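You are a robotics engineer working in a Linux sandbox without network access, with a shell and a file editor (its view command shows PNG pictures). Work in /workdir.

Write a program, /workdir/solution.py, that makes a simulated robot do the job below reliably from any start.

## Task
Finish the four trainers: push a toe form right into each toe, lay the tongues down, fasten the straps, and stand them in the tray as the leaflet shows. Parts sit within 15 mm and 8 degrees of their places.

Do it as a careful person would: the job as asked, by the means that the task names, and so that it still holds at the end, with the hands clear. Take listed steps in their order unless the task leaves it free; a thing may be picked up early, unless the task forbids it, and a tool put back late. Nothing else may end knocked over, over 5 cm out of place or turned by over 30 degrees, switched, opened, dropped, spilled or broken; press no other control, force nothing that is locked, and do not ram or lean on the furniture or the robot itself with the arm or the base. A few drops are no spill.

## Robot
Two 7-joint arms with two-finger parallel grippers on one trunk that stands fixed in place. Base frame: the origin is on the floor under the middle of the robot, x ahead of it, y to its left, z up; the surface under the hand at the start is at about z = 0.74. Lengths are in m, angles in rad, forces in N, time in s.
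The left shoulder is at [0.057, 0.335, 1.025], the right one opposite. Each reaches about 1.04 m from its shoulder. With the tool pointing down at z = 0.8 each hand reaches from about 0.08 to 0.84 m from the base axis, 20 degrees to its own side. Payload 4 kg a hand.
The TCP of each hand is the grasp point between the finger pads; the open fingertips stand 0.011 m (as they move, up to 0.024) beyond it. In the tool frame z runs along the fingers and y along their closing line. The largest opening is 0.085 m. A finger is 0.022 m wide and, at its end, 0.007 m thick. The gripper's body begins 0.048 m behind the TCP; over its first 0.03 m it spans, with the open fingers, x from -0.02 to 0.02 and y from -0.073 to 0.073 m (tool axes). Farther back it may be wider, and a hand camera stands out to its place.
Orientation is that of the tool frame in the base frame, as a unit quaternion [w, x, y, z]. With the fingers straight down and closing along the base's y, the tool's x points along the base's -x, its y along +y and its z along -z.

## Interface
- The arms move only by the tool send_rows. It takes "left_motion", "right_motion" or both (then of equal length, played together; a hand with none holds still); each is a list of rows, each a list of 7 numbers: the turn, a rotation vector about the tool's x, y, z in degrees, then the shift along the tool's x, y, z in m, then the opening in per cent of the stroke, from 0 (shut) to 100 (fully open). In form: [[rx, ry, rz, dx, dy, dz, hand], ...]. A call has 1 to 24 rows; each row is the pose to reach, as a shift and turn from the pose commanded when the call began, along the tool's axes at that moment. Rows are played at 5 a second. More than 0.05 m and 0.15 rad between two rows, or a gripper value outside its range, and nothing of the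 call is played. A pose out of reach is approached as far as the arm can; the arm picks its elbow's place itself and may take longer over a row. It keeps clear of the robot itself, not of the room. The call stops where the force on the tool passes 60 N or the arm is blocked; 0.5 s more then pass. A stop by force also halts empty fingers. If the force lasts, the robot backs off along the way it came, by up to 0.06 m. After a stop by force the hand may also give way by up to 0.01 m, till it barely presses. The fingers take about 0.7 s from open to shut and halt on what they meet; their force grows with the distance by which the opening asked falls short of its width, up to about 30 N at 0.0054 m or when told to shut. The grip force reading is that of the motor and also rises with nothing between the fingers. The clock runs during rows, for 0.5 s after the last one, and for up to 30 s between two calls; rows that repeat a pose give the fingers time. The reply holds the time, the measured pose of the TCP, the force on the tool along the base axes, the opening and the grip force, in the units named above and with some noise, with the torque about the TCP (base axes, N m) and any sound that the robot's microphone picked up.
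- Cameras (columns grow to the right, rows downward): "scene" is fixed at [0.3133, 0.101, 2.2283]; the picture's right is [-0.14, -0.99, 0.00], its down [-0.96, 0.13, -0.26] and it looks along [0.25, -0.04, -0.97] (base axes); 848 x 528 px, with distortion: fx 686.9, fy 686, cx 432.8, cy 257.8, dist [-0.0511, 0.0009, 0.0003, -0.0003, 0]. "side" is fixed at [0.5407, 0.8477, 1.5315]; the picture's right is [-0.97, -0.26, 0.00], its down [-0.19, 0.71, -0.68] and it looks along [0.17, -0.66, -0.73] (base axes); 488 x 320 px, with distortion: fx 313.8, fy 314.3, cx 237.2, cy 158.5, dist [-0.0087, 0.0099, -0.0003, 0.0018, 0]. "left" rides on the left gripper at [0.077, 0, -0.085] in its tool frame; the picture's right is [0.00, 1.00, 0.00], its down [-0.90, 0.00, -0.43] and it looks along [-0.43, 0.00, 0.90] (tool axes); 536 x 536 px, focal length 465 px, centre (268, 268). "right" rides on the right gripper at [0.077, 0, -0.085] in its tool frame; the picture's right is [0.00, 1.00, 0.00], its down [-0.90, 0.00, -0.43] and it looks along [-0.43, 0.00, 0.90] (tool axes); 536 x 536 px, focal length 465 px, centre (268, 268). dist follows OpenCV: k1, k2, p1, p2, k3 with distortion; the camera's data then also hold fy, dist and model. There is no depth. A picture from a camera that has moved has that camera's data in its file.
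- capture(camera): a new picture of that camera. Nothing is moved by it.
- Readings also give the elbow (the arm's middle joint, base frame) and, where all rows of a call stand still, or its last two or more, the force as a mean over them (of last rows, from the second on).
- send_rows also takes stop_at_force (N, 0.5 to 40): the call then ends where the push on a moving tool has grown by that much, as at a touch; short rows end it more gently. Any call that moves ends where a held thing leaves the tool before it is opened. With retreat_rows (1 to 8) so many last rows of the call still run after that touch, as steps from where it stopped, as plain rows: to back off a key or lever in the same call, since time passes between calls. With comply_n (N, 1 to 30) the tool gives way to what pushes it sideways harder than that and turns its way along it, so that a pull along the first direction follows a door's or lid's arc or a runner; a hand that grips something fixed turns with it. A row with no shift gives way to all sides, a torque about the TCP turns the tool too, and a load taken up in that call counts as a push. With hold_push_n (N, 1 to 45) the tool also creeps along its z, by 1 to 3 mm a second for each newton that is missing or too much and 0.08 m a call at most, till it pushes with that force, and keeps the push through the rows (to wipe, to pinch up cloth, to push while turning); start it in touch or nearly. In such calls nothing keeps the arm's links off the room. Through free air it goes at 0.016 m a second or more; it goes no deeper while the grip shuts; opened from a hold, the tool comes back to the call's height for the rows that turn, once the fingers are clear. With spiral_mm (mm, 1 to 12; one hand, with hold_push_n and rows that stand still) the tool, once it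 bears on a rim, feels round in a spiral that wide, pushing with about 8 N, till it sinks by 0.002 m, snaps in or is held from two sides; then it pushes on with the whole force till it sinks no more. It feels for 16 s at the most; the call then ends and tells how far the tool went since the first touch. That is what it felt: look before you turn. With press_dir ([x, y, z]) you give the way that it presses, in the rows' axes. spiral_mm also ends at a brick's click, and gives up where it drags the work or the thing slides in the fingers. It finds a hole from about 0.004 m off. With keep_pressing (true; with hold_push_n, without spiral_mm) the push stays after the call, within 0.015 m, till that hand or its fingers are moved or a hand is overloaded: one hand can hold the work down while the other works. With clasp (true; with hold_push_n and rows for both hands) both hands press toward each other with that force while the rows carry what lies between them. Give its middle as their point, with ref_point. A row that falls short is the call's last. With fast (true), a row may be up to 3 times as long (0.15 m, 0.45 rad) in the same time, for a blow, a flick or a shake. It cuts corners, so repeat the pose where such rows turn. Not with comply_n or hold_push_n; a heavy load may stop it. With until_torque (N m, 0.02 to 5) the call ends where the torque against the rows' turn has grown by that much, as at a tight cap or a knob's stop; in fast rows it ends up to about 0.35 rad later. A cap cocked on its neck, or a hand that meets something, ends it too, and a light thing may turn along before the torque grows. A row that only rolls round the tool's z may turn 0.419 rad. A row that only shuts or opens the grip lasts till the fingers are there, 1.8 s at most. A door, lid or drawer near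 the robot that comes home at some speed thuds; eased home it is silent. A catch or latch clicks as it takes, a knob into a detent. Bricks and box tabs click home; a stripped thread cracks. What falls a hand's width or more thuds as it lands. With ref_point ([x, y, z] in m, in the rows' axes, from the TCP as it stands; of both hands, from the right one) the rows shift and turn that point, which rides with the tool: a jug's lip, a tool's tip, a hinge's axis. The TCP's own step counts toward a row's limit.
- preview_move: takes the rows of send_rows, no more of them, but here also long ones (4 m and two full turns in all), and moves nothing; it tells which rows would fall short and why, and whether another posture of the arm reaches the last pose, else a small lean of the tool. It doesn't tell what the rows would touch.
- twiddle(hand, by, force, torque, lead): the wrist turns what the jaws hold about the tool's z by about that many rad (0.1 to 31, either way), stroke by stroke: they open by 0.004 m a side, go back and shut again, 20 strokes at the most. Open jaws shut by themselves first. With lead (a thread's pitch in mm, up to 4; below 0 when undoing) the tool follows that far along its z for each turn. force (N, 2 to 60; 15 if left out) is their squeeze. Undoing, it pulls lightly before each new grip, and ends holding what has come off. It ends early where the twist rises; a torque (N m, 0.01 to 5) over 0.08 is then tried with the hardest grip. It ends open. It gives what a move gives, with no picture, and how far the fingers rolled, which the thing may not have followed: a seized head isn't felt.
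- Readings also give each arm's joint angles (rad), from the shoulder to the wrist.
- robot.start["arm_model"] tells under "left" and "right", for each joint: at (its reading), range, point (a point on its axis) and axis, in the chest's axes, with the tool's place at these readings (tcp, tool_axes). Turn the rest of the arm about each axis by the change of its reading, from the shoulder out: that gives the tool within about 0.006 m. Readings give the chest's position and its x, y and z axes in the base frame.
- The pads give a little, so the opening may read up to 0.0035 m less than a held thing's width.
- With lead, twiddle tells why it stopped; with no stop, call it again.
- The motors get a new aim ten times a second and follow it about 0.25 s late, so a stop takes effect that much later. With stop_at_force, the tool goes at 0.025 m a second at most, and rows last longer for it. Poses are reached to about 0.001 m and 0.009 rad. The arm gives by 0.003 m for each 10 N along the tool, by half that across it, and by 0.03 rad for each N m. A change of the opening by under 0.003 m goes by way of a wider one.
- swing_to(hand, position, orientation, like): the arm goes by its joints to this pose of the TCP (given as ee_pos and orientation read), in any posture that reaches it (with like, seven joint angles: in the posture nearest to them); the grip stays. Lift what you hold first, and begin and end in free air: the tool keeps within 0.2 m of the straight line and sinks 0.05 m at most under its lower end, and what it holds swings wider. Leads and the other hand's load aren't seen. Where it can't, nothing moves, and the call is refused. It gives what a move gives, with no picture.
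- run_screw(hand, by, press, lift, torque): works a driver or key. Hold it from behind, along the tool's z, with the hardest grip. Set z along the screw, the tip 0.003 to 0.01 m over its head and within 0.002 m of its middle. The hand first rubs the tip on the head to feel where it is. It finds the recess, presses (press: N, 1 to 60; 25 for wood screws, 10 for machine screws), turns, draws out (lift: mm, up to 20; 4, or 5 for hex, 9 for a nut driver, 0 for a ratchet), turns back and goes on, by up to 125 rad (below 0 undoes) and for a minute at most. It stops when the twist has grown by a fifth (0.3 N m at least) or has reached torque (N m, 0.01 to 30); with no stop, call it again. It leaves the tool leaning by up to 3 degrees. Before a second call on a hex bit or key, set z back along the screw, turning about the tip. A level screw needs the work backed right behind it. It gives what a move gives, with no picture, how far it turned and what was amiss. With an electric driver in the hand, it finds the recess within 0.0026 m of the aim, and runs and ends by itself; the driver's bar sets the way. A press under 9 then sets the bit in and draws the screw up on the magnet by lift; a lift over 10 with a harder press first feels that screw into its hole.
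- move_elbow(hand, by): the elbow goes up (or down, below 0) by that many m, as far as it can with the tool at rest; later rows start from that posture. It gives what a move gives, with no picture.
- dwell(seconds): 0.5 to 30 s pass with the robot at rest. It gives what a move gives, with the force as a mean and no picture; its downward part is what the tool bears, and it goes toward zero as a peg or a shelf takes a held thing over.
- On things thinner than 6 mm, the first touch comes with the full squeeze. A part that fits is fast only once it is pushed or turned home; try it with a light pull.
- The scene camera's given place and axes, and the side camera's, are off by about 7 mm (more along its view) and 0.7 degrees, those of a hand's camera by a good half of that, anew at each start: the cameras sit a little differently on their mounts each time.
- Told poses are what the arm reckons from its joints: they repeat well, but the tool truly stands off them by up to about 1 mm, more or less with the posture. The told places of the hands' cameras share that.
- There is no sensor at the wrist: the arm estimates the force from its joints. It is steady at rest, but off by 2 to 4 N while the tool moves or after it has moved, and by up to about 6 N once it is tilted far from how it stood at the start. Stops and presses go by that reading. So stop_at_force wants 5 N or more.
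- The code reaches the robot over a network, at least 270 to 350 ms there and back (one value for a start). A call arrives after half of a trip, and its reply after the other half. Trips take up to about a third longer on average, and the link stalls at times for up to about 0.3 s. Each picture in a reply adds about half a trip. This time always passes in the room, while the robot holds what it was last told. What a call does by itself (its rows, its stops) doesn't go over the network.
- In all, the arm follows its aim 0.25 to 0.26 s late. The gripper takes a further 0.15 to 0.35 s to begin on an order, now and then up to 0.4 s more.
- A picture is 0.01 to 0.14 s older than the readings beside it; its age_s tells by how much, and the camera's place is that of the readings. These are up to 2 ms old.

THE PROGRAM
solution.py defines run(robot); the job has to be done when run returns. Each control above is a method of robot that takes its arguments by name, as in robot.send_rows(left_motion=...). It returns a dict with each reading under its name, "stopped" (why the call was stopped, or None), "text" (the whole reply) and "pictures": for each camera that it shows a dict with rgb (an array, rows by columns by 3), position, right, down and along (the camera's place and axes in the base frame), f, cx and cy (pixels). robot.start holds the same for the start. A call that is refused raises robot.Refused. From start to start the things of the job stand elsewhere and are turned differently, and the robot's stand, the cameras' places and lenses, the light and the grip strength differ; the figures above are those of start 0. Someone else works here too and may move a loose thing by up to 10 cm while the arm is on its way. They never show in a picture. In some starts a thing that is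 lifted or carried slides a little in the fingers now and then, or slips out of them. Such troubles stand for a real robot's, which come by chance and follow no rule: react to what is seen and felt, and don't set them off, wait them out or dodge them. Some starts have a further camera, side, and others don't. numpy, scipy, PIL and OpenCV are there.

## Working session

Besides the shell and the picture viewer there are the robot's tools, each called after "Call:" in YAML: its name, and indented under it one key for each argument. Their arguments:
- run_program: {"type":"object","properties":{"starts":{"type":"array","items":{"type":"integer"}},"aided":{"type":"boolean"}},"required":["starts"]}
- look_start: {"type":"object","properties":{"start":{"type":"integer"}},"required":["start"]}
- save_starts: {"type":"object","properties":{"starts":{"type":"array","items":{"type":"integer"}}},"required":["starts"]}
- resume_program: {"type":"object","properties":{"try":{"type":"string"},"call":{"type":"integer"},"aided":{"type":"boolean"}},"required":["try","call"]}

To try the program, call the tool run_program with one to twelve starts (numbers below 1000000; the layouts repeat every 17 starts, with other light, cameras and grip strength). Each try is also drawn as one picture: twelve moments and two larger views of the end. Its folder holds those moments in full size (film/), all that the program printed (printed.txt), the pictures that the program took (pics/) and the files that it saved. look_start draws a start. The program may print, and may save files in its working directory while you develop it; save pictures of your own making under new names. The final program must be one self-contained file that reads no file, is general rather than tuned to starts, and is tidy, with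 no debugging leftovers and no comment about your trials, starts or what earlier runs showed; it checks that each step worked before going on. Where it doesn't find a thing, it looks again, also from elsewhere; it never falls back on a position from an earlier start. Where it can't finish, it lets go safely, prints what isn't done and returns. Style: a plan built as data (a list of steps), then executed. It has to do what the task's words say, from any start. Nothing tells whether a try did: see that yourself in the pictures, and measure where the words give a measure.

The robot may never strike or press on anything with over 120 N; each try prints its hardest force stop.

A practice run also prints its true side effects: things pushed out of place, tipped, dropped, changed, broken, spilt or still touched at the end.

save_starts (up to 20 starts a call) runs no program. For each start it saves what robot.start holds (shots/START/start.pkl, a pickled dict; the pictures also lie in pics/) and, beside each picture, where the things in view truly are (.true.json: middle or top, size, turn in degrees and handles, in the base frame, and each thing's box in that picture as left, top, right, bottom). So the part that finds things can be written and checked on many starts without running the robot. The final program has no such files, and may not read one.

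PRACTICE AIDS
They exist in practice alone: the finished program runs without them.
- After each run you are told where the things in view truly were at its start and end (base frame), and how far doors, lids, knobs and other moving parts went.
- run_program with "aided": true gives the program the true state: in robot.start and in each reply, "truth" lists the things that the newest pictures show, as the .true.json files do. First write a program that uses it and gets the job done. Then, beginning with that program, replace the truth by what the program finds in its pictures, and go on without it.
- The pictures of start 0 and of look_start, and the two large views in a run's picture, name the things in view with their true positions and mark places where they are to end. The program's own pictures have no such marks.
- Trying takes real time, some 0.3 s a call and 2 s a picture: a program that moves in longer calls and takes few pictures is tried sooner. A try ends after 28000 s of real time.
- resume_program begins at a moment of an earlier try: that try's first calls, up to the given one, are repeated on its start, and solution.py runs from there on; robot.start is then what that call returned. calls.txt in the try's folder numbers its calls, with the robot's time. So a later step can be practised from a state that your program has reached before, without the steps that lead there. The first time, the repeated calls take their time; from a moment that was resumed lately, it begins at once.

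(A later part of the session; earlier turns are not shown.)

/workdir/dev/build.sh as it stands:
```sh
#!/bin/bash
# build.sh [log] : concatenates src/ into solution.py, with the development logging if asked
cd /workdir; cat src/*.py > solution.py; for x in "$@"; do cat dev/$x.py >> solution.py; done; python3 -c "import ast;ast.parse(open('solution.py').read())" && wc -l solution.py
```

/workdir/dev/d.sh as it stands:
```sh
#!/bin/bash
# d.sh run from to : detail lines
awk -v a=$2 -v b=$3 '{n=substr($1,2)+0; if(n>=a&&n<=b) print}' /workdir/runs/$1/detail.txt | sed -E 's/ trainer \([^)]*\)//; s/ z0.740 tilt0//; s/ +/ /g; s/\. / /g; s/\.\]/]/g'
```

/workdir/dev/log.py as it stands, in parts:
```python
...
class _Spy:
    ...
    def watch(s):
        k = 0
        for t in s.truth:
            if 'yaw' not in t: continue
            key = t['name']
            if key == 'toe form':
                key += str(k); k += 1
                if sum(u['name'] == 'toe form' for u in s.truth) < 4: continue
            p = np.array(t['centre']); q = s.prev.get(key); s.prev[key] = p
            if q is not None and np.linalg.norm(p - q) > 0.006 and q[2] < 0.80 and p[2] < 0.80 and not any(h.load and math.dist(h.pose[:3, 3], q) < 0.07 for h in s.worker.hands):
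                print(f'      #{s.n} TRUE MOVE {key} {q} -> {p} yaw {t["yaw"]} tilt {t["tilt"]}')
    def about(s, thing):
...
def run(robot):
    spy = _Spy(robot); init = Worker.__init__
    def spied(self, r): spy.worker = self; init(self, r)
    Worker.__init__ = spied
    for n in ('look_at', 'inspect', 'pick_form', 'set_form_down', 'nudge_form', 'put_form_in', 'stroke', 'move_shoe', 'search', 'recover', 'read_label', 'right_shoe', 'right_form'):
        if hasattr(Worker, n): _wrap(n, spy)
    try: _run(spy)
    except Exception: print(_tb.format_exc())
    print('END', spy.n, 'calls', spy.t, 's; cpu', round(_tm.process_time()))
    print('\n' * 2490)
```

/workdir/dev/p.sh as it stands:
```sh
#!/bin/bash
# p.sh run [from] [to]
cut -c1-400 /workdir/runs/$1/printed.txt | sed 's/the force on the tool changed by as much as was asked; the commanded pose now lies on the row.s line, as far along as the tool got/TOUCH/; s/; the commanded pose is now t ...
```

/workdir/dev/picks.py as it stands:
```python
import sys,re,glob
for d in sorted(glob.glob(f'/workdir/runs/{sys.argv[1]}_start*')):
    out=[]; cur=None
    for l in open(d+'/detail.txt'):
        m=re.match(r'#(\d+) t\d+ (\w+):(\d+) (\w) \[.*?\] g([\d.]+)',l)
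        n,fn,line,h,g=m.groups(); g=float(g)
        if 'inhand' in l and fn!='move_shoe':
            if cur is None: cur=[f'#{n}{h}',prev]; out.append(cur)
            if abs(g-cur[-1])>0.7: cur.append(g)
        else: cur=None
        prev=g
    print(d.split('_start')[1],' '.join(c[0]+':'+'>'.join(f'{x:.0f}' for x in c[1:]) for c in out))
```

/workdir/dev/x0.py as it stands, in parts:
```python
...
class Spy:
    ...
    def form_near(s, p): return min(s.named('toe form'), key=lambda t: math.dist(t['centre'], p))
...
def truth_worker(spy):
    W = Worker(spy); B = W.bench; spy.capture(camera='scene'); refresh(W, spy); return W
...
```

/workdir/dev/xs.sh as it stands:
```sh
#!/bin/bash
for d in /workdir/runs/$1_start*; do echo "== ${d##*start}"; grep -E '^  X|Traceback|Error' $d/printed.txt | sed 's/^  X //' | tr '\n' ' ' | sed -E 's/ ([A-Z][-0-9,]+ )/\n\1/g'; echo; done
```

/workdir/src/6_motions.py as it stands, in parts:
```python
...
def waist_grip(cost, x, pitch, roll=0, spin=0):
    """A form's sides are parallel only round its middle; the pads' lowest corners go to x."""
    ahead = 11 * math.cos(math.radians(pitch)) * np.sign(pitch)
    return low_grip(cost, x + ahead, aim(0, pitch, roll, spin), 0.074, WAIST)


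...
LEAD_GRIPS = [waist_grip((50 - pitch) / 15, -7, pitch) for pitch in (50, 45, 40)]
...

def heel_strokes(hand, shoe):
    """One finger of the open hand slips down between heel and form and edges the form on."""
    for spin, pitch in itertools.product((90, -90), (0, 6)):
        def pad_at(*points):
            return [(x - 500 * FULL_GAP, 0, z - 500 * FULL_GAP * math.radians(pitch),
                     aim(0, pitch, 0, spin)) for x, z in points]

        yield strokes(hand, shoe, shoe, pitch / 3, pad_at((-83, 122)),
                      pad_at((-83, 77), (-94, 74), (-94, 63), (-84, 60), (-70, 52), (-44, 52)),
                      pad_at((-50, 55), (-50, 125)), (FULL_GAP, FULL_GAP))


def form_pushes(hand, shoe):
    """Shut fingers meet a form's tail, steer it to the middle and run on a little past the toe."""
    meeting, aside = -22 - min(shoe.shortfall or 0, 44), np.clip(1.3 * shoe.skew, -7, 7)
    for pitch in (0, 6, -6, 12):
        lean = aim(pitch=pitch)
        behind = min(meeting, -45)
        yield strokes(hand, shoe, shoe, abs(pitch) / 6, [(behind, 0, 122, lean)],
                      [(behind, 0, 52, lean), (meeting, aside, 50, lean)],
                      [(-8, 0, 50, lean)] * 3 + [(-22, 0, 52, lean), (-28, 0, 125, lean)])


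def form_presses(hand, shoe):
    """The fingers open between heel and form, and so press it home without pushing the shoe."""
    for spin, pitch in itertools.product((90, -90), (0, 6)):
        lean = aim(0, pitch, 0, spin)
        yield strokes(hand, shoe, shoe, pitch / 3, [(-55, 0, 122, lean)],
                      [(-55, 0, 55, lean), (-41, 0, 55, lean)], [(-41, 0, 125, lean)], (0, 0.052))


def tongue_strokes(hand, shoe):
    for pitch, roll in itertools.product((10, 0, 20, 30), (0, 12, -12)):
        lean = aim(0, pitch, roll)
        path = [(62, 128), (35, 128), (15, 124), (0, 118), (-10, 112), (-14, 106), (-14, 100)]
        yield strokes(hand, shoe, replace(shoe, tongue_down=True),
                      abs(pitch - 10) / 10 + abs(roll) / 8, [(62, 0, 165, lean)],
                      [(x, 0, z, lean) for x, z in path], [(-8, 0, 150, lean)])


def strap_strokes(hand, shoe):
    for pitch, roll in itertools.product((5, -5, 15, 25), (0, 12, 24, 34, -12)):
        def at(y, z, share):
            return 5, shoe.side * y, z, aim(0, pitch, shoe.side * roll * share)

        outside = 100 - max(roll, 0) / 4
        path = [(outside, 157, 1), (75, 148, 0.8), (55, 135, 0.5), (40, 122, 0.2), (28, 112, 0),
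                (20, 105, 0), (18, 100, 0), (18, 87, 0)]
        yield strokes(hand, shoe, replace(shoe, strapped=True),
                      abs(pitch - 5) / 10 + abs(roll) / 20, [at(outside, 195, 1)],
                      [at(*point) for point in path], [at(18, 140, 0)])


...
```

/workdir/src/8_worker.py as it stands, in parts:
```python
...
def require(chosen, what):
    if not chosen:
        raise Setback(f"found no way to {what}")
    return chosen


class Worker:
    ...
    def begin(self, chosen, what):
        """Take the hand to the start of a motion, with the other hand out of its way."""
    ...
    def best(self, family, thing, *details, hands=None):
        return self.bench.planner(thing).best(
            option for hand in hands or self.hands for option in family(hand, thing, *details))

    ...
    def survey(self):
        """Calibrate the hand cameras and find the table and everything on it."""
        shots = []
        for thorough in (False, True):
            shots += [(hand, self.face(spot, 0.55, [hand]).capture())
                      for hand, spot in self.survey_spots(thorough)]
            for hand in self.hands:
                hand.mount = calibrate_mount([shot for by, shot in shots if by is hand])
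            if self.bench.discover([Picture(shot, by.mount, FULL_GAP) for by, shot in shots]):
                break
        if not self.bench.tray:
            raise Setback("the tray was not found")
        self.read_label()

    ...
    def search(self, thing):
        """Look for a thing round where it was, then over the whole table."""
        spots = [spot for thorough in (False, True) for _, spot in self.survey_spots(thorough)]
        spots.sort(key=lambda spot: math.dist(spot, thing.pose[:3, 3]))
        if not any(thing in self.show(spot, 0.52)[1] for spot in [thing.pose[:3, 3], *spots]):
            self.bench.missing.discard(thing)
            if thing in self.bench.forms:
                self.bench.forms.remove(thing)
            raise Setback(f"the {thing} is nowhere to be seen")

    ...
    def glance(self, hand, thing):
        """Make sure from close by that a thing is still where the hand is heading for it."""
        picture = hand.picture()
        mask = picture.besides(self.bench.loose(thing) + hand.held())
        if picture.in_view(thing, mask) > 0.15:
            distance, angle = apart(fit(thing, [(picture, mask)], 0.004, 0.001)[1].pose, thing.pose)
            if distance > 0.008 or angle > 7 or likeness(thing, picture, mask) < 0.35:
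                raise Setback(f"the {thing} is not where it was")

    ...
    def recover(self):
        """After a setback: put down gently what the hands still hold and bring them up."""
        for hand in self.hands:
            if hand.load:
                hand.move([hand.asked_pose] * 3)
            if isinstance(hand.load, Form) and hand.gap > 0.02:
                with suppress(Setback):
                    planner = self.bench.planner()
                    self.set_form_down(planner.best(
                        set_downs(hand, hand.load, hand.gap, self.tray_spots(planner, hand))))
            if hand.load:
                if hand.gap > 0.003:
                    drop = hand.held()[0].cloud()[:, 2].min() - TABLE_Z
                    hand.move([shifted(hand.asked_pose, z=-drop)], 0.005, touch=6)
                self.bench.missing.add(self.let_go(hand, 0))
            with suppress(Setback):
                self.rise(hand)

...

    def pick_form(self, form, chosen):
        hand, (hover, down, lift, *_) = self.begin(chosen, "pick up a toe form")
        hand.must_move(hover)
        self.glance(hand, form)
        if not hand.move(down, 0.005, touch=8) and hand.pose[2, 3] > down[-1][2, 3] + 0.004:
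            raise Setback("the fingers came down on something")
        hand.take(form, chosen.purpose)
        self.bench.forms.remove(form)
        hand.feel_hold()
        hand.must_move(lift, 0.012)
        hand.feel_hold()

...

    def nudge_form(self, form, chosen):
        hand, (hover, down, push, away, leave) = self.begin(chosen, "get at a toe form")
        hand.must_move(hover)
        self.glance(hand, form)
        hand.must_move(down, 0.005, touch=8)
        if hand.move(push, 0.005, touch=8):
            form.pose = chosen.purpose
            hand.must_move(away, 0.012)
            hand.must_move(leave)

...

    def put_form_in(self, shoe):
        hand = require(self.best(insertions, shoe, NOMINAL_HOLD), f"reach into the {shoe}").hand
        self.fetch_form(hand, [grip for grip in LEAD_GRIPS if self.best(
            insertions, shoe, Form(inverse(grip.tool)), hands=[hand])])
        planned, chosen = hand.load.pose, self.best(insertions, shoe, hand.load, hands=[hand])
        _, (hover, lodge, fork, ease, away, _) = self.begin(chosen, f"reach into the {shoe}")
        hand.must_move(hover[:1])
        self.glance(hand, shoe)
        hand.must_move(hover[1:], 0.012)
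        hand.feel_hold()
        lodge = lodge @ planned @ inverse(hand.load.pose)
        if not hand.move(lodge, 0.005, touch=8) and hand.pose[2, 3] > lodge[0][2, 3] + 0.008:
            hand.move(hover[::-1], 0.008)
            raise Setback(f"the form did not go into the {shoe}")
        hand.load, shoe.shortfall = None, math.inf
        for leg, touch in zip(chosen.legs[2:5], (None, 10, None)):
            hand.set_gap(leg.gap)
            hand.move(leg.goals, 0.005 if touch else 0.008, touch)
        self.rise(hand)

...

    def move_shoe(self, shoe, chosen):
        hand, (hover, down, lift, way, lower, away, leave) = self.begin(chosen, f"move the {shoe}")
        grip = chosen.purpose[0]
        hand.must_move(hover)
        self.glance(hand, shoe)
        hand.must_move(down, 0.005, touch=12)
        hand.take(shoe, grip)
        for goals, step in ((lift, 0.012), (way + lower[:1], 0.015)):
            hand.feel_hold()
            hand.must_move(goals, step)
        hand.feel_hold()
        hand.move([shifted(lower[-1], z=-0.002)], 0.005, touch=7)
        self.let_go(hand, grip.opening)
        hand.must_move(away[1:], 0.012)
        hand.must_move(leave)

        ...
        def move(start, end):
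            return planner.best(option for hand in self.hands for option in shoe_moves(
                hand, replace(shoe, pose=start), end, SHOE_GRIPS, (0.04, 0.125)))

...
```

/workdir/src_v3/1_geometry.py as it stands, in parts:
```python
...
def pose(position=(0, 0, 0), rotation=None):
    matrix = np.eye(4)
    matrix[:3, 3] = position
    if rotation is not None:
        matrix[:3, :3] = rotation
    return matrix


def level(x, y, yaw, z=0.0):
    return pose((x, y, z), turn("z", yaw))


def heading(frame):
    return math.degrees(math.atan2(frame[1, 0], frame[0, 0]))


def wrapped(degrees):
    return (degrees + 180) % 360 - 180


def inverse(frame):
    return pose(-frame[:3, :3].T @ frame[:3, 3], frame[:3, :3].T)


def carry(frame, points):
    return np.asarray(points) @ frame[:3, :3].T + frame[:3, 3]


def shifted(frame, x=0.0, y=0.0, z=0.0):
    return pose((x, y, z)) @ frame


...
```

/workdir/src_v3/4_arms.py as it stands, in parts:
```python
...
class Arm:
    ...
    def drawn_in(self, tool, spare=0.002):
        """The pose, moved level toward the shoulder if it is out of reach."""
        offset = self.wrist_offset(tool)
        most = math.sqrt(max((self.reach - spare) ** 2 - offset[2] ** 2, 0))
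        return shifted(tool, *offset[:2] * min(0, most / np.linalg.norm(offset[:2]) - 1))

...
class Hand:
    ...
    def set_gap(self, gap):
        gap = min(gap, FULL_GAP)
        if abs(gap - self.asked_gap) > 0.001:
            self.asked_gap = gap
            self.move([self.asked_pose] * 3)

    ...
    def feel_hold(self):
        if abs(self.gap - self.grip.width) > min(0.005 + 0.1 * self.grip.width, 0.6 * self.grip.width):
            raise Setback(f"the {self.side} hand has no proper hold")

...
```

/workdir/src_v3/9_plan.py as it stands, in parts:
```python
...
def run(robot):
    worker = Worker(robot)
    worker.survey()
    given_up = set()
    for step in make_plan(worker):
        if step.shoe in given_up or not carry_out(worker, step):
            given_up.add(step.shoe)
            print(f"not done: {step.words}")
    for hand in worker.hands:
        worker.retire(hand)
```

```bash
cd /workdir && cat > dev/s.py <<'E'
"""s.py RUN [start ...] : one compact line per try"""
import sys,re,glob
run=sys.argv[1]; want=sys.argv[2:]
for d in sorted(glob.glob(f'/workdir/runs/{run}_start*')):
    s=d.split('_start')[1]
    if want and s not in want: continue
    o=[]; last=None; act=None
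    for l in open(d+'/printed.txt'):
        l=l.rstrip()
        if not l.strip(' .'): continue
        m=re.match(r'#(\d+) t\d+ (\w+) ?(.*)',l)
        if m:
            n,fn,rest=m.groups()
            k={'pick_form':'P','set_form_down':'D','nudge_form':'N','search':'?','recover':None,'read_label':None,'move_shoe':'M','right_form':'RF','right_shoe':'RS'}.get(fn,fn)
            if fn=='put_form_in': k='\n  #'+n+' I:'+''.join(w[0] for w in rest.split()[:2])
            if fn=='stroke': k={'heel_strokes':'H','form_pushes':'U','form_presses':'S','tongue_strokes':'T','strap_strokes':'St'}.get(rest.split()[3],rest.split()[3])
            if fn=='move_shoe': k='M'+''.join(w[0] for w in rest.split()[:2])
            if fn=='search': k='?'+''.join(w[0] for w in rest.split()[:2])
            if k: o.append(k); act=fn if fn!='search' else act
            if k in('T','St'): act=None
            continue
        m=re.match(r'  #(\d+) saw (\w)\w+ (\w)\w+ trainer.* form \[(.*?)\] (t\d+ y-?\d+)',l)
        if m:
            st='('+','.join(x.rstrip('.') for x in m.group(4).split())+' '+m.group(5)+')'
            if act in('pick_form','stroke','put_form_in'): o.append(st if st!=last else '='); last=st; act=None; show=True
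            else: show=False
            continue
        if l.startswith('  #') and 'saw' in l: show=False; continue
        if l.startswith('       state'):
            if show and o[-1]!='=': o[-1]+='s'+'/'.join(x.replace('.0','') for x in l.split()[1:3])
            continue
        if 'TRUE MOVE' in l:
            continue
        if 'INHAND' in l: o.append('~'); continue
        m=re.match(r'   #(\d+) (\w+) (.*)',l)
        if m:
            t=m.group(3); k='t' if 'as much as was asked' in t else 'LEFT' if 'left the' in t or 'leaves' in t else 'reach' if 'out of reach' in t else 'thud' if 'thud' in t else 'click' if 'click' in t else m.group(2)[:3]+':'+t[:40]
            if k!='click': o.append(k+('#'+m.group(1) if k!='t' else ''))
            continue
        if l.startswith('not done'): o.append('ND'); continue
        if l.startswith('END'): o.append('\n  '+l); continue
        if l.startswith(('  File','    ','Traceback')): continue
        o.append('['+l.split(': ')[-1].replace(' trainer','').replace('the ','').replace('is not where it was','moved').replace('found no way to','noway').replace('is nowhere to be seen','unseen').replace('has no proper hold','nohold')[:48]+']')
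    out=' '.join(o)
    out=re.sub(r'( \S+(?: \S+){0,9}?)\1{2,}',lambda m:m.group(1)+'...x%d'%(len(m.group(0))//len(m.group(1))),out)
    print('==',s,out)
E
python3 dev/s.py 026
```

```text
== 102 
  #21 I:br P [form moved] 
  #31 I:br P LEFT#40 ~ [left hand was stopped on its way] ?f 
  #48 I:br P ~ D ~ t P LEFT#83 (-1,-1,76 t47 y0)s23/0 S t = S t (-1,-1,75 t46 y0)s16/0 S t (-1,-1,75 t45 y-1)s16/-1 S t (0,-1,75 t45 y-1)s16/-1 ND 
  #127 I:bl P LEFT#136 ~ [left hand was stopped on its way] ?f 
  #144 I:bl P LEFT#153 ~ [left hand was stopped on its way] ?f 
  #161 I:bl P LEFT#170 ~ [left hand was stopped on its way] ?f 
  #178 I:bl P ~ D ~ t P LEFT#203 ~ [left hand was stopped on its way] ?f 
  #211 I:bl P ~ ~ (-8,1,57 t17 y0)s49/3 H (-3,2,55 t16 y0)s44/4 U (52,-1,43 t1 y0)s1/-1 
  #257 I:gr P ~ D ~ t P LEFT#282 ~ [right hand was stopped on its way] ?f 
  #290 I:gr P LEFT#299 ~ [right hand was stopped on its way] ?f 
  #307 I:gr P LEFT#316 ~ [right hand was stopped on its way] ?f 
  #324 I:gr P ~ ~ (-6,-1,56 t17 y0)s48/-1 H (4,-2,53 t14 y1)s39/-1 U (51,1,43 t1 y0)s2/0 
  #370 I:gl N P ~ D ~ t ?f ?f [lost sight of form] ?f 
  #420 I:gl ?f ?f [lost sight of form] ?f 
  #436 I:gl ?f ?f [lost sight of form] ?f 
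  #452 I:gl ?f ?f [lost sight of form] ?f 
  #468 I:gl ?f ?f [lost sight of form] ?f 
  #484 I:gl ?f ?f [lost sight of form] [lost sight of form] [During handling of above exception, another exce] [too many setbacks] 
  END 495 calls 1160.4 s; cpu 99
== 105 
  #39 I:br P D t ?f P D REF:swing_to it found no way there; nothing #72 P LEFT#99 (-0,-1,75 t44 y-1)s18/-3 S t (-1,-1,74 t43 y-1)s19/-4 S t (-1,-2,56 t6 y-3)s52/-3 H (29,-1,42 t1 y-1)s22/-1 S (50,-2,43 t1 y0)s3/-1 
  #146 I:bl N P LEFT#177 (-2,0,77 t48 y0)s20/0 S t (-1,0,76 t48 y0)s20/0 S t (-1,0,76 t47 y0)s21/0 S t (-1,0,76 t47 y-1)s21/0 S t (-1,1,75 t46 y-1)s17/0 S t (0,1,75 t45 y-1)s17/0 S t (0,1,74 t43 y-1)s22/0 ND 
  #240 I:gr P D P LEFT#275 (-1,-1,77 t48 y0)s24/0 S t (-2,-1,76 t47 y0)s24/0 S t = U t (19,-2,42 t2 y-1)s31/-1 U (51,1,43 t1 y-1)s2/0 
  #323 I:gl N N P D t P LEFT#383 (-1,1,77 t48 y-1)s24/3 S t (-1,1,76 t47 y-1)s25/2 U t (-0,1,73 t42 y-1)s17/1 S t (1,1,72 t39 y-1)s23/1 S t (-10,2,57 t18 y1)s51/4 H (25,2,42 t1 y-1)s25/2 U (51,-2,43 t1 y0)s0/-2 T ND T T St ND St St t...x7 ND ND Mgr Mbr [noway move blue right]...x7 ND ND 
  END 650 calls 1614.6 s; cpu 75
== 120 Mbr 
  #32 I:br P [form moved] 
  #42 I:br N P (-13,-1,58 t19 y0)s54/-3 H (-12,-2,58 t18 y0)s53/-3 H (-9,-1,57 t17 y0)s51/-3 H (-8,-2,57 t17 y-1)s51/-4 H (-7,-2,56 t17 y-1)s47/-3 Mbr ~ H [blue right moved] (-7,-5,49 t16 y4)s56/-12 ND 
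  #144 I:bl N...x7 P D P (-11,1,58 t19 y0)s51/1 H (-10,1,57 t17 y0)s52/1 H (-9,2,57 t17 y1)s50/1 H (-8,1,56 t17 y1)s47/1 H (6,3,52 t13 y1)s37/2 U (50,0,43 t1 y0)s2/0 
  #328 I:gr P D t P (-20,-7,51 t19 y-4)sinf/0 H (15,-4,42 t2 y-9)s35/1 U (50,4,43 t1 y-6)s1/7 U (50,2,43 t1 y-4)s2/4 
  #401 I:gl [got no toe form into hand] 
  #425 I:gl [got no toe form into hand] 
  #449 I:gl [got no toe form into hand] 
  #473 I:gl [got no toe form into hand] 
  #497 I:gl [got no toe form into hand] 
  #521 I:gl [got no toe form into hand] 
  #545 I:gl [got no toe form into hand] ND ND (50,0,43 t1 y0)s2/0 T T ND ND St St ND ND Mgr ND Mbl 
  END 663 calls 1553.0 s; cpu 200
== 121 
  #19 I:br P ~ D ~ t P LEFT#45 ~ [left hand was stopped on its way] ?f 
  #53 I:br P ~ LEFT#65 ~ [left hand was stopped on its way] ?f 
  #73 I:br P ~ D ~ t P LEFT#100 ~ [left hand was stopped on its way] ?f 
  #108 I:br P LEFT#119 ~ [left hand was stopped on its way] ?f 
  #127 I:br P ~ ~ (-8,-2,57 t18 y0)s49/-1 H (-7,-1,56 t17 y0)s49/-2 H (12,-1,50 t11 y1)s33/-2 ND 
  #176 I:bl N P ~ D ~ LEFT#199 ~...x4 [left hand nohold] ?f 
  #210 I:bl P ~ D ?f ?f [lost sight of form] ?f 
  #244 I:bl ?f ?f [lost sight of form] ?f 
  #262 I:bl ?f ?f [lost sight of form] ?f 
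  #280 I:bl ?f ?f [lost sight of form] ?f 
  #302 I:bl ?f ?f [lost sight of form] ?f 
  #316 I:bl ?f ?f [lost sight of form] ?f ND 
  #343 I:gr P ~ ~ (-9,-1,57 t18 y0)s51/-2 H (-8,-1,57 t17 y-1)s51/-3 H (8,-3,50 t12 y-3)s38/-5 U (51,1,43 t1 y0)s2/1 
  #400 I:gl N N ?f ?f [lost sight of form] ?f 
  #450 I:gl P ~ D ~ t P LEFT#476 ~ [right hand was stopped on its way] ?f 
  #484 I:gl P LEFT#495 ~ [right hand was stopped on its way] ?f 
  #503 I:gl P LEFT#514 ~ [right hand was stopped on its way] [right hand was stopped on its way] [During handling of above exception, another exce] [too many setbacks] 
  END 517 calls 1309.0 s; cpu 124
== 122 
  #39 I:br P D t ?f P D P LEFT#96 (-2,-1,55 t15 y1)s44/-3 U (43,-2,43 t0 y-1)s9/-1 S [blue right moved] = S (49,-1,43 t1 y-1)s2/0 
  #134 I:bl N P LEFT#165 (-4,2,55 t16 y1)s45/3 H (22,2,42 t2 y0)s29/2 U (51,-0,43 t1 y1)s2/0 
  #193 I:gr P D t P LEFT#228 (-1,-1,76 t48 y0)s25/0 U t (-3,-2,55 t16 y0)s44/-2 U (50,-1,43 t1 y-1)s2/-1 
  #255 I:gl N P D P LEFT#302 (-3,1,78 t50 y0)s25/2 U t (-1,1,76 t47 y-1)s16/1 S t (-1,1,76 t46 y-1)s17/1 S t (5,5,47 t10 y-3)s43/8 U (50,0,43 t1 y2)s2/-1 T...x4 St St t St...x6 Mgl Mgr [noway move green right]...x7 ND Mbr Mbl t 
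  END 600 calls 1462.2 s; cpu 66
== 123 
  #37 I:br P (-6,-2,56 t17 y0)s48/-4 H (20,-1,42 t2 y0)s30/-2 U (51,2,43 t1 y0)s0/2 
  #82 I:bl N N ?f [form unseen] 
  #143 I:bl N...x6 P ~ D ~ t ?f ?f [lost sight of form] ?f 
  #254 I:bl ?f ?f [lost sight of form] ?f 
  #268 I:bl ?f ?f [lost sight of form] ?f 
  #282 I:bl ?f ?f [lost sight of form] ?f 
  #296 I:bl ?f ?f [lost sight of form] ?f 
  #310 I:bl ?f ?f [lost sight of form] ?f ND 
  #327 I:gr P LEFT#336 ~ [right hand was stopped on its way] ?f 
  #344 I:gr P LEFT#353 ~ [right hand was stopped on its way] ?f 
  #361 I:gr P LEFT#370 ~ [right hand was stopped on its way] ?f 
  #378 I:gr P [form moved] 
  #388 I:gr N ?f ?f [lost sight of form] ?f 
  #418 I:gr P LEFT#427 ~ [right hand was stopped on its way] ?f 
  #435 I:gr P ~ D ~ t P LEFT#461 ~ [right hand was stopped on its way] ?f ND 
  #475 I:gl ?f ?f [lost sight of form] [lost sight of form] [During handling of above exception, another exce] [too many setbacks] 
  END 486 calls 1179.3 s; cpu 186
== 124 
  #19 I:br P ~ t (-7,6,83 t79 y24)sNone/0 
  #43 I:br N N P ~ ~ t [form did not go into blue right] D LEFT#85 ~ thud#86 ?f ?f [form unseen] ?br ?br [lost sight of blue right] ?br...x4 ?br ?br [lost sight of blue right] ND ?br 
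  #185 I:bl N N P ~ D ~ t P LEFT#240 ~ [left hand was stopped on its way] thud#241 ?f [form unseen] 
  #279 I:bl P ~ D ~ t ?f P LEFT#313 ~ [left hand was stopped on its way] ?f 
  #321 I:bl P LEFT#330 ~ [left hand was stopped on its way] ?f 
  #338 I:bl P LEFT#347 ~ [left hand was stopped on its way] ?f 
  #355 I:bl P ~ D ~ t P ~ ~ (-8,2,57 t18 y0)s50/2 H [blue left moved] = ND 
  #405 I:gr ?f [form unseen] 
  #443 I:gr ?f [form unseen] [form unseen] [During handling of above exception, another exce] [too many setbacks] 
  END 479 calls 1017.3 s; cpu 92
== 125 Mbr 
  #32 I:br [noway reach into blue right] 
  #34 I:br N [form moved] Mbr 
  #58 I:br N P D t ?f ?f [lost sight of form] ?f 
  #107 I:br ?f ?f [lost sight of form] ?f 
  #127 I:br ?f ?f [lost sight of form] ?f 
  #147 I:br ?f ?f [lost sight of form] ?f 
  #167 I:br ?f ?f [lost sight of form] ?f ND 
  #189 I:bl ?f ?f [lost sight of form] ?f 
  #209 I:bl ?f ?f [lost sight of form] ?f 
  #229 I:bl ?f ?f [lost sight of form] ?f 
  #251 I:bl ?f ?f [lost sight of form] ?f 
  #273 I:bl ?f ?f [lost sight of form] ?f 
  #295 I:bl ?f ?f [lost sight of form] ?f 
  #317 I:bl P D P LEFT#354 (-3,1,77 t49 y1)sNone/0 ND 
  #363 I:gr N ?f ?f [lost sight of form] ?f 
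  #407 I:gr ?f ?f [lost sight of form] [lost sight of form] [During handling of above exception, another exce] [too many setbacks] 
  END 424 calls 1037.7 s; cpu 281
== 126 
  #21 I:br P t ~ D t P (-12,-1,58 t20 y-1)s52/0 H [blue right moved] =...x6 ND 
  #101 I:bl N N P D P LEFT#170 (-2,2,75 t45 y3)s22/2 S t (-2,2,75 t44 y4)s22/3 S t (-1,1,74 t43 y2)s22/2 S t (0,0,74 t42 y-1)s17/0 S t (-5,2,57 t8 y-1)s56/3 H [blue left moved] = H (27,2,42 t1 y-5)s23/5 ND 
  #230 I:gr N P D P D REF:swing_to it found no way there; nothing #271 t P LEFT#298 (-0,-1,75 t46 y-1)s26/-1 U (52,1,43 t1 y0)s1/1 
  #316 I:gl [got no toe form into hand] 
  #340 I:gl [got no toe form into hand] 
  #364 I:gl [got no toe form into hand] 
  #388 I:gl [got no toe form into hand] 
  #412 I:gl [got no toe form into hand] 
  #436 I:gl [got no toe form into hand] 
  #460 I:gl [got no toe form into hand] ND...x3 = T ND...x3 St ND Mgr [noway move green right] [noway move green right] [During handling of above exception, another exce] [too many setbacks] 
  END 515 calls 1548.6 s; cpu 506
== 127 
  #19 I:br P D P D ~ t P ~ D P LEFT#90 (-2,0,77 t47 y3)s23/-4 S t (-7,-4,57 t9 y0)s59/-4 H (22,-2,42 t2 y-4)s29/0 U (51,2,43 t1 y-2)s0/3 
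  #126 I:bl N P D P D REF:swing_to it found no way there; nothing #167 P t [form did not go into blue left] D 
  #202 I:bl P LEFT#221 (-1,1,54 t14 y1)s44/0 U (-1,2,54 t15 y1)s42/1 U (-0,2,54 t15 y1)s42/2 U (41,3,43 t0 y0)s9/2 S (48,1,43 t1 y0)s3/1 
  #276 I:gr P LEFT#295 (-1,-1,76 t47 y0)s24/-1 S t (-1,-1,76 t47 y-1)s25/-1 U (51,1,43 t1 y0)s2/0 
  #322 I:gl N...x4 P LEFT#389 (-1,0,77 t48 y0)s25/-4 U t (0,1,73 t41 y-1)s22/-3 S t (1,1,72 t39 y-1)s24/-3 S [green left moved] = S (40,2,43 t0 y0)s12/3 S (50,0,43 t1 y0)s2/1 T...x4 St [blue right moved]...x7 ND St...x3 Mgl Mgr ND Mbl [blue left moved]...x6 [blue left moved] [During handling of above exception, another exce] [too many setbacks] 
  END 693 calls 1600.4 s; cpu 64
```

```bash
cd /workdir && python3 dev/picks.py 026 | cut -c1-330; dev/p.sh 026_start121 | sed -n 3,24p; dev/d.sh 026_start121 26 66 | cut -c1-150
```

```text
102 #40l:54>0 #57l:52>47 #73l:56 #136l:54>0 #153l:54>0 #170l:54>0 #187l:53>48 #203l:56>0 #220l:56>46 #266r:52>47 #282r:55>0 #299r:54>0 #316r:55>0 #333r:55>46 #392r:52>48
105 #48l:54 #70l:56 #89l:57 #167l:56 #249r:54>53 #266r:56 #356r:52>50 #373r:56
120 #64l:56 #241r:57 #259l:56 #337r:53>52 #354r:57
121 #28l:53>47 #45l:54>0 #64l:54>47>0 #84l:54>47 #100l:55>0 #119l:55>0 #138l:53>47 #197l:52>48>0 #219l:58 #352r:52>47 #459r:53>47 #476r:55>0 #495r:54>0 #514r:55>0
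122 #48l:54>53 #69r:56 #86l:56 #155l:56 #202r:53>52 #219r:56 #276r:56 #292r:56
123 #46l:54 #228r:52>48 #336r:56>0 #353r:56>0 #370r:56>0 #427r:54>0 #444r:54>47>47 #461r:55>0
124 #28l:50>47 #77l:51>47>0 #220r:52>47 #237l:56>20>0 #289r:51>47 #313l:53>13>0 #330l:54>0 #347l:54>0 #364l:53>47 #381l:52>47
125 #79l:52>51 #327r:56 #344l:56
126 #30l:52>51 #47l:56 #144r:57 #161l:56 #251r:57 #269l:54>53 #289r:57
127 #28l:56 #46r:54>53 #64l:57 #80l:56 #148l:56 #165r:54>53 #185l:56 #211l:57 #285r:56 #379r:56
#19 t67 put_form_in blue right
  #21 saw form (0.850,0.585,3) err(1.9,-0.1,-0.5)
#21 t72 pick_form form [left cost 0.5 at [0.852 0.585 0.815] yaw 3 tilt 30 roll 0]
      INHAND #28 t88 pick_form:1560 l [0.852 0.585 0.815] g47.2 F[1.3, -1.7, 0.9] inhand [ -1.   0. -16.] dtilt -0 dyaw 0
#28 t88 set_form_down [left cost 1.4 at [0.654 0.038 0.805] yaw -31 tilt 30 roll 0]
      INHAND #29 t94 begin:1415 l [0.711 0.198 0.965] g47.2 F[0.8, 0.0, -1.0] inhand [-1.  1. -7.] dtilt -0 dyaw -0
   #32 row 7 (left hand): TOUCH [0.2, 0.2, 1.0]
  #38 saw form (0.652,0.040,-31) err(1.2,0.1,-0.2) z0.745 tilt0
#38 t112 pick_form form [left cost 2.0 at [0.639 0.048 0.819] yaw -31 tilt 50 roll 0]
   #45 row 5 (left hand): the held thing left the tool [0.0, -1.3, -0.9]
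      INHAND #45 t128 pick_form:1560 l [0.639 0.048 0.811] g0.0 F[0.0, -1.3, -0.9] inhand [ -7.   1. -42.] dtilt -0 dyaw 0
toe form in the blue right: the left hand was stopped on its way
#45 t128 recover
#48 t135 search form
  #53 saw blue right (0.649,0.547,-20) err(3.2,0.2,-0.1) T/S [60.0, 86.0] = None 0.0 0 0
#53 t149 put_form_in blue right
  #56 saw form (0.647,0.044,-31) err(-0.1,0.5,-0.3) z0.745 tilt0
#56 t158 pick_form form [left cost 2.8 at [0.634 0.052 0.819] yaw -31 tilt 50 roll 0]
      INHAND #64 t180 pick_form:1560 l [0.634 0.052 0.819] g47.2 F[0.5, -0.2, 0.5] inhand [  1.   0. -17.] dtilt -0 dyaw 0
   #65 row 8 (left hand): the held thing left the tool [0.4, -0.4, 1.6]
      INHAND #65 t182 rise:1387 l [0.634 0.052 0.936] g0.0 F[0.4, -0.4, 1.6] inhand [ -17.  -24. -158.] dtilt -1 dyaw 43
toe form in the blue right: the left hand was stopped on its way
#26 t84 pick_form:1555 l [0.852 0.584 0.765] g74.2 F[-0.3, 0.6, 0.7]
#27 t86 pick_form:1557 l [0.853 0.585 0.77 ] g53.1 F[0.7, -0.7, 4.6]
#28 t88 pick_form:1560 l [0.852 0.585 0.815] g47.2 F[1.3, -1.7, 0.9] inhand [ -1 0 -16] dtilt -0 dyaw 0
#29 t94 begin:1415 l [0.711 0.198 0.965] g47.2 F[0.8, 0.0, -1.0] inhand [-1 1 -7] dtilt -0 dyaw -0
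#30 t98 begin:1415 l [0.654 0.039 0.805] g47.2 F[-0.4, -0.2, 0.0] inhand [-1 -0 -6] dtilt -0 dyaw 0
#31 t99 set_form_down:1565 l [0.654 0.038 0.805] g47.2 F[0.1, -1.0, 0.2] inhand [-2 0 -7] dtilt -0 dyaw 0
#32 t101 set_form_down:1567 l [0.654 0.038 0.786] g47.2 F[0.2, 0.2, 1.0] inhand [-2 -0 -7] dtilt -0 dyaw 0
#33 t103 let_go:1521 l [0.654 0.038 0.786] g70.0 F[0.8, 0.0, 0.6]
#34 t105 set_form_down:1569 l [0.654 0.038 0.821] g70.0 F[-0.8, -0.9, -1.6]
#35 t107 set_form_down:1570 l [0.654 0.038 0.974] g70.0 F[0.8, 0.9, -0.7]
#36 t109 begin:1413 l [0.654 0.038 0.974] g84.8 F[0.8, 0.4, -0.9]
#37 t112 travel:1392 l [0.591 0.039 0.97 ] g84.8 F[0.0, -0.2, -0.3]
#39 t115 begin:1413 l [0.591 0.039 0.97 ] g73.9 F[-0.9, -0.1, 0.0]
#40 t118 travel:1392 l [0.64 0.048 0.974] g73.9 F[0.5, 1.3, 0.5]
#41 t120 pick_form:1553 l [0.64 0.048 0.818] g73.9 F[-0.1, -0.1, -0.7]
#43 t124 pick_form:1555 l [0.64 0.048 0.768] g73.9 F[1.2, 1.5, -0.9]
#44 t126 pick_form:1557 l [0.64 0.048 0.772] g54.5 F[-0.1, 0.4, 4.1]
#45 t128 pick_form:1560 l [0.639 0.048 0.811] g0.0 F[0.0, -1.3, -0.9] inhand [ -7 1 -42] dtilt -0 dyaw 0
#46 t130 recover:1535 l [0.639 0.048 0.811] g0.0 F[-0.2, 0.9, -0.2] inhand [ -6 1 -42] dtilt -0 dyaw 0
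#47 t132 let_go:1521 l [0.639 0.048 0.811] g9.9 F[0.7, 0.5, -0.2]
#48 t135 rise:1387 l [0.639 0.048 0.979] g9.9 F[0.9, -0.7, -1.5]
#49 t137 begin:1413 l [0.639 0.048 0.979] g85.1 F[0.9, 0.4, -1.9]
#50 t142 travel:1392 l [0.562 0.04 1.146] g85.1 F[1.1, 0.5, 0.3]
#52 t149 travel:1392 l [0.555 0.558 1.017] g85.1 F[2.7, -0.1, 1.2]
#54 t154 travel:1392 l [0.44 0.33 1.095] g85.1 F[1.5, 0.3, 1.0]
#55 t158 travel:1392 r [0.588 0.044 0.97 ] g85.1 F[-0.2, 0.5, 0.5]
#57 t163 travel:1392 r [ 0.44 -0.33 1.095] g85.1 F[0.9, 1.0, -0.4]
#58 t165 begin:1413 l [0.44 0.33 1.094] g73.9 F[2.5, -0.5, 1.2]
#59 t170 travel:1392 l [0.634 0.052 0.974] g73.9 F[1.9, 1.1, -0.7]
#60 t172 pick_form:1553 l [0.634 0.052 0.819] g73.9 F[1.1, 0.6, 0.8]
#62 t176 pick_form:1555 l [0.635 0.052 0.772] g74.2 F[0.4, -0.1, 4.3]
#63 t178 pick_form:1557 l [0.636 0.052 0.774] g53.5 F[-1.5, 1.3, 6.2]
#64 t180 pick_form:1560 l [0.634 0.052 0.819] g47.2 F[0.5, -0.2, 0.5] inhand [ 1 0 -17] dtilt -0 dyaw 0
#65 t182 rise:1387 l [0.634 0.052 0.936] g0.0 F[0.4, -0.4, 1.6] inhand [ -17 -24 -158] dtilt -1 dyaw 43
#66 t184 recover:1535 l [0.634 0.053 0.934] g0.0 F[0.9, -0.5, -0.8] inhand [ -15 -24 -155] dtilt -0 dyaw 43
```

```bash
cd /workdir && for s in 102 121 123 124; do grep -A1 'pick_form form' runs/026_start$s/printed.txt | grep -v '^--' | paste - - | sed -E 's/.*at \[(.*)\] yaw (\S+) tilt (\S+) roll (\S+)\]/p\3 r\4/; s/\s+INHAND.* (g[0-9.]+) .*inhand (\[.*\]) dtilt (\S+).*/ \1 \2 \3/; s/\s+#.*left the tool.*/ LOST/; s/ +/ /g' | cut -c1-44 | tr '\n' ';'; echo; done; grep -h INHAND runs/026_start12[067]/printed.txt | sed -E 's/ +/ /g' | cut -c1-170
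```

```text
p20 r-0	 #26 TRUE MOVE toe form1 [0.879 0.34;p30 r0 LOST;p30 r0 g46.7 [ 0. -0. -17.] -0;p50 r0 LOST;p20 r-0 LOST;p20 r-0 LOST;p20 r-0 LOST;p20 r-0 g48.1 [ -3. -0. -15.] -0;p40 r0 LOST;p45 r0 g46.5 [ 2. 0. -18.] 1;p31 r9 g47.1 [ 1. -0. -10.] 8;p45 r0 LOST;p45 r0 LOST;p45 r0 LOST;p45 r0 g46.5 [ 1. 1. -18.] -0;p40 r-0 g47.6 [ 0. -1. -15.] -0;
p30 r0 g47.2 [ -1. 0. -16.] -0;p50 r0 LOST;p50 r0 g47.2 [ 1. 0. -17.] -0;p11 r5 g47.2 [ -0. 0. -14.] 6;p50 r0 LOST;p50 r0 LOST;p40 r0 g46.9 [ 0. 0. -18.] -0;p30 r-0 g47.5 [ -0. -0. -16.] -0;p30 r-0 g58.4 [-3. -1. -9.] 169;p50 r0 g46.9 [ 0. 1. -16.] -0;p30 r5 g46.9 [ 0. -1. -14.] 5;p50 r0 LOST;p50 r0 LOST;p45 r0 LOST;
p50 r0	 #61 saw blue right trainer (0.683,0.;p31 r9 g48.5 [-0. 1. -9.] 9;p45 r0 LOST;p40 r0 LOST;p45 r0 LOST;p40 r5	 #383 TRUE MOVE toe form2 [ 0.921 -0.;p40 r0 LOST;p40 r0 g47.4 [ 1. 0. -17.] -0;p45 r0 LOST;
p50 r0 g47.2 [ -1. 1. -16.] -0;p50 r0 g46.8 [ 0. 0. -17.] 1;p30 r0 g47.2 [ -0. -1. -16.] -0;p50 r0 LOST;p30 r5 g47.2 [ -3. -0. -13.] 6;p11 r-5 LOST;p11 r-5 LOST;p11 r-5 LOST;p11 r-5 g46.8 [ 1. -1. -14.] 5;p45 r0 g47.2 [ -0. 0. -16.] 1;
 INHAND #128 t348 move_shoe:1720 l [0.719 0.612 0.828] g8.3 F[0.7, 2.0, -2.9] inhand [-0. -6. -1.] dtilt -0 dyaw -1
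 INHAND #30 t93 pick_form:1560 l [0.997 0.396 0.817] g50.8 F[-0.5, 0.3, 0.0] inhand [ 3. -0. -6.] dtilt 5 dyaw 0
 INHAND #48 t138 travel:1392 r [0.624 0.02 0.982] g53.5 F[0.7, 0.9, 0.6] inhand [-5. -0. 0.] dtilt 3 dyaw 0
 INHAND #64 t180 pick_form:1560 l [0.666 0.034 0.822] g56.8 F[-0.5, 0.6, -0.6] inhand [ 2. -2. 5.] dtilt 7 dyaw -1
```

```bash
cd /workdir
cat > dev/x1.py <<'E'
def experiment(spy):
    W = truth_worker(spy); B = W.bench; hand = W.hands[0]
    home = level(0.68, 0.04, -20, 0.745)
    def true():
        t = spy.form_near(home[:3, 3]); return level(*t['centre'][:2], t['yaw'] + 90, 0.745), t
    def inhand(tool):
        _, t = true(); P = hand.pose @ inverse(tool)
        return '%s t%d y%.0f g%.1f' % (','.join('%.0f' % v for v in 1000 * carry(inverse(P), t['centre']) - (0, 0, 20)), t['tilt'], wrapped(t['yaw'] + 90 - heading(P)), hand.gap * 1000)
    F, _ = true(); form = min(B.forms, key=lambda f: math.dist(f.pose[:3, 3], F[:3, 3]))
    W.begin(W.best(picks, form, LEAD_GRIPS, hands=[hand]), '')
    def trial(name, x, pitch, z, squeeze=0, touch=False):
        F, t = true()
        if t['tilt'] > 15: print('upset'); return
        tool = shifted(waist_grip(0, x, pitch).tool, z=(z - 2.5) / 1000); T = F @ tool
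        hand.set_gap(0.066); hand.move([shifted(T, z=0.04)]); hand.move([shifted(T, z=0.001)], 0.008); hand.move([T] * 2, 0.002)
        f0 = spy.rep['left_contact_force'][2]
        hand.set_gap(squeeze / 1000); a = 'g%.1f F%.1f>%.1f' % (hand.gap * 1000, f0, spy.rep['left_contact_force'][2])
        hand.move([shifted(T, z=0.035)], 0.008); b = inhand(tool)
        if hand.gap > 0.04 and true()[1]['foot_top_z'][0] > 0.75:
            H = home @ tool
            hand.move([shifted(T, z=0.06), shifted(T, z=0.035), shifted(T, x=0.03, z=0.04), shifted(H, z=0.04), shifted(H, z=0.04)], 0.03); c = inhand(tool)
            slid = carry(inverse(hand.pose @ inverse(tool)), true()[1]['centre'])[2] - 0.02
            hand.move([shifted(H, z=-max(slid, -0.02) + 0.001)], 0.008)
        else: c = 'LOST'
        print(name, f'x{x} p{pitch} z{z} s{squeeze}:', a, '|', b, '|', c)
        hand.set_gap(0.07); hand.move([shifted(hand.asked_pose, z=0.05)])
    for x, pitch, z, s in ((2, 30, 2.5, 0), (2, 50, 2.5, 0), (8, 50, 2.5, 0), (-3, 50, 2.5, 0), (-7, 30, 2.5, 0), (2, 40, 2.5, 0), (14, 45, 2.5, 0),
                           (2, 50, 15, 0), (-7, 50, 15, 0), (2, 50, 15, 45), (-7, 50, 15, 45), (-7, 50, 2.5, 45), (2, 50, 2.5, 45),
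                           (-7, 50, 0, 0), (-7, 50, -1.5, 0), (2, 50, -3, 0), (4, 0, -1.5, 0), (4, 20, -1.5, 0), (-7, 50, -1.5, 56), (-7, 50, 2.5, 56)):
        trial('w', x, pitch, z, s)
E
dev/build.sh x0 x1; sed -n 36,40p runs/026_start121/calls.txt | cut -c1-100
```

```text
1923 solution.py
36 108.8 s send_rows
37 112.3 s swing_to
38 112.7 s capture
39 115.0 s send_rows
40 118.1 s swing_to
```

Call:
resume_program:
  try: "026_start121"
  call: 37
  aided: true

```text
start 121: the program ran to its end; ended at 458 s after 191 calls; force stops 0; side effects: none; picture: runs/027_start121/film.png
truly, at the start (base frame, m): pair tray middle [0.651, 0.089, 0.752], turned -91.0 degrees; blue left trainer middle [0.661, 0.386, 0.793], turned -87.0 degrees; toe form middle [0.848, 0.585, 0.76], turned -87.0 degrees; blue right trainer middle [0.646, 0.547, 0.793], turned -110.0 degrees; toe form middle [0.846, 0.326, 0.76], turned 178.0 degrees; green left trainer middle [0.655, -0.377, 0.793], turned -68.0 degrees; toe form middle [0.85, -0.163, 0.76], turned -3.0 degrees; green right trainer middle [0.637, -0.209, 0.793], turned -97.0 degrees; toe form middle [0.969, -0.263, 0.76], turned -88.0 degrees; green right strap end middle [0.65, -0.133, 0.88], turned to 68.8 degrees (shut 0.0, open 70.0); green right inner collar middle [0.606, -0.177, 0.812], turned to -0.0 degrees (shut 0.0, open 28.0); green right tongue middle [0.661, -0.213, 0.845], turned to 60.0 degrees (shut 0.0, open 75.0); green right outer collar middle [0.599, -0.234, 0.812], turned to -0.0 degrees (shut 0.0, open 28.0); green right strap middle [0.647, -0.151, 0.824], turned to 86.0 degrees (shut 0.0, open 88.0); blue left strap end middle [0.667, 0.309, 0.88], turned to 68.8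 degrees (shut 0.0, open 70.0); green left outer collar middle [0.612, -0.363, 0.812], turned to -0.0 degrees (shut 0.0, open 28.0)
truly, at the end (base frame, m): pair tray middle [0.651, 0.09, 0.752], turned -91.0 degrees; blue left trainer middle [0.661, 0.386, 0.793], turned -87.0 degrees; toe form middle [0.675, 0.04, 0.765], turned -108.0 degrees; blue right trainer middle [0.646, 0.547, 0.793], turned -110.0 degrees; toe form middle [0.846, 0.326, 0.76], turned 178.0 degrees; green left trainer middle [0.655, -0.377, 0.793], turned -68.0 degrees; toe form middle [0.85, -0.163, 0.76], turned -3.0 degrees; green right trainer middle [0.637, -0.209, 0.793], turned -97.0 degrees; toe form middle [0.969, -0.263, 0.76], turned -88.0 degrees; green right strap end middle [0.65, -0.133, 0.88], turned to 68.8 degrees (shut 0.0, open 70.0); green right strap middle [0.647, -0.151, 0.824], turned to 86.0 degrees (shut 0.0, open 88.0); green right inner collar middle [0.606, -0.177, 0.812], turned to -0.0 degrees (shut 0.0, open 28.0); green right tongue middle [0.661, -0.213, 0.845], turned to 60.0 degrees (shut 0.0, open 75.0); blue left strap end middle [0.667, 0.309, 0.88], turned to 68.8 degrees (shut 0.0, open 70.0); blue left strap middle [0.666, 0.327, 0.824], turned to 86.0 degrees (shut 0.0, open 88.0); green right outer collar middle [0.599, -0.234, 0.812], turned to -0.0 degrees (shut 0.0, open 28.0)
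truly, parts that move: green right strap end turns from 0 (shut) to 70 (open) degrees: 68.8 at the start, 68.8 to 68.8 on the way, 68.8 at the end; green right inner collar turns from 0 (shut) to 28 (open) degrees: -0 at the start, -0 to -0 on the way, -0 at the end; green right tongue turns from 0 (shut) to 75 (open) degrees: 60 at the start, 60 to 60 on the way, 60 at the end; green right outer collar turns from 0 (shut) to 28 (open) degrees: -0 at the start, -0 to -0 on the way, -0 at the end; green right strap turns from 0 (shut) to 88 (open) degrees: 86 at the start, 86 to 86 on the way, 86 at the end; blue left strap end turns from 0 (shut) to 70 (open) degrees: 68.8 at the start, 68.8 to 68.8 on the way, 68.8 at the end; green left outer collar turns from 0 (shut) to 28 (open) degrees: -0 at the start, -0 to -0 on the way, -0 at the end; blue left inner collar turns from 0 (shut) to 28 (open) degrees: -0 at the start, -0 to -0 on the way, -0 at the end
4 | LOST
```

```bash
cd /workdir && grep -v '^\s*$' runs/027_start121/printed.txt | grep -v 'left the tool' | cut -c1-170
```

```text
w x2 p30 z2.5 s0: g54.1 F0.4>5.1 | 1,0,-15 t0 y0 g47.9 | 0,1,-15 t1 y-0 g47.9
w x2 p50 z2.5 s0: g54.5 F1.2>2.8 | 1,0,-32 t0 y-0 g0.0 | LOST
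w x8 p50 z2.5 s0: g54.8 F1.0>4.1 | 1,6,-29 t0 y0 g0.0 | LOST
w x-3 p50 z2.5 s0: g56.4 F7.8>9.0 | 4,8,-32 t0 y1 g0.0 | LOST
w x-7 p30 z2.5 s0: g56.1 F5.8>7.3 | 2,-0,-16 t0 y-0 g47.5 | 2,-0,-16 t0 y-0 g47.5
w x2 p40 z2.5 s0: g57.1 F1.9>5.7 | 2,1,-16 t2 y1 g46.9 | -4,1,-31 t0 y-4 g0.0
w x14 p45 z2.5 s0: g53.5 F-0.2>5.1 | 1,-0,-14 t0 y0 g47.9 | 1,0,-15 t0 y0 g47.9
w x2 p50 z15 s0: g47.9 F0.2>3.7 | 1,0,-3 t0 y0 g47.9 | 1,0,-3 t0 y0 g47.9
w x-7 p50 z15 s0: g47.9 F-0.1>3.5 | 1,-0,-4 t0 y0 g47.5 | 1,0,-4 t0 y0 g47.2
w x2 p50 z15 s45: g49.2 F0.8>1.4 | 0,0,0 t0 y0 g49.2 | 1,-0,-0 t0 y0 g49.2
w x-7 p50 z15 s45: g49.5 F0.0>0.8 | 1,0,1 t0 y0 g49.5 | 1,0,-0 t0 y0 g49.5
w x-7 p50 z2.5 s45: g55.4 F0.9>3.1 | -10,0,-34 t0 y0 g43.9 | LOST
w x2 p50 z2.5 s45: g55.4 F-1.1>2.2 | 1,1,-16 t0 y-0 g47.2 | 1,1,-16 t0 y-0 g47.2
w x-7 p50 z0 s0: g58.1 F2.9>-0.7 | 1,1,0 t0 y-0 g58.1 | 2,1,0 t0 y-0 g58.1
w x-7 p50 z-1.5 s0: g58.1 F4.5>5.7 | 1,-0,-2 t0 y-0 g58.1 | -16,-4,-37 t0 y-1 g13.9
w x2 p50 z-3 s0: g56.8 F4.2>9.8 | 1,3,-36 t0 y4 g0.0 | LOST
w x4 p0 z-1.5 s0: g57.1 F1.4>2.8 | -0,0,-1 t0 y-0 g57.1 | -0,0,-2 t1 y-0 g57.1
w x4 p20 z-1.5 s0: g56.1 F0.2>4.1 | -1,-0,-18 t1 y-0 g47.9 | -1,-0,-19 t1 y-0 g47.9
w x-7 p50 z-1.5 s56: g58.1 F2.6>2.9 | 1,0,-2 t0 y-0 g58.1 | -9,-2,-36 t0 y1 g56.4
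w x-7 p50 z2.5 s56: g56.8 F0.7>0.3 | 2,-1,-35 t0 y1 g56.4 | LOST
```

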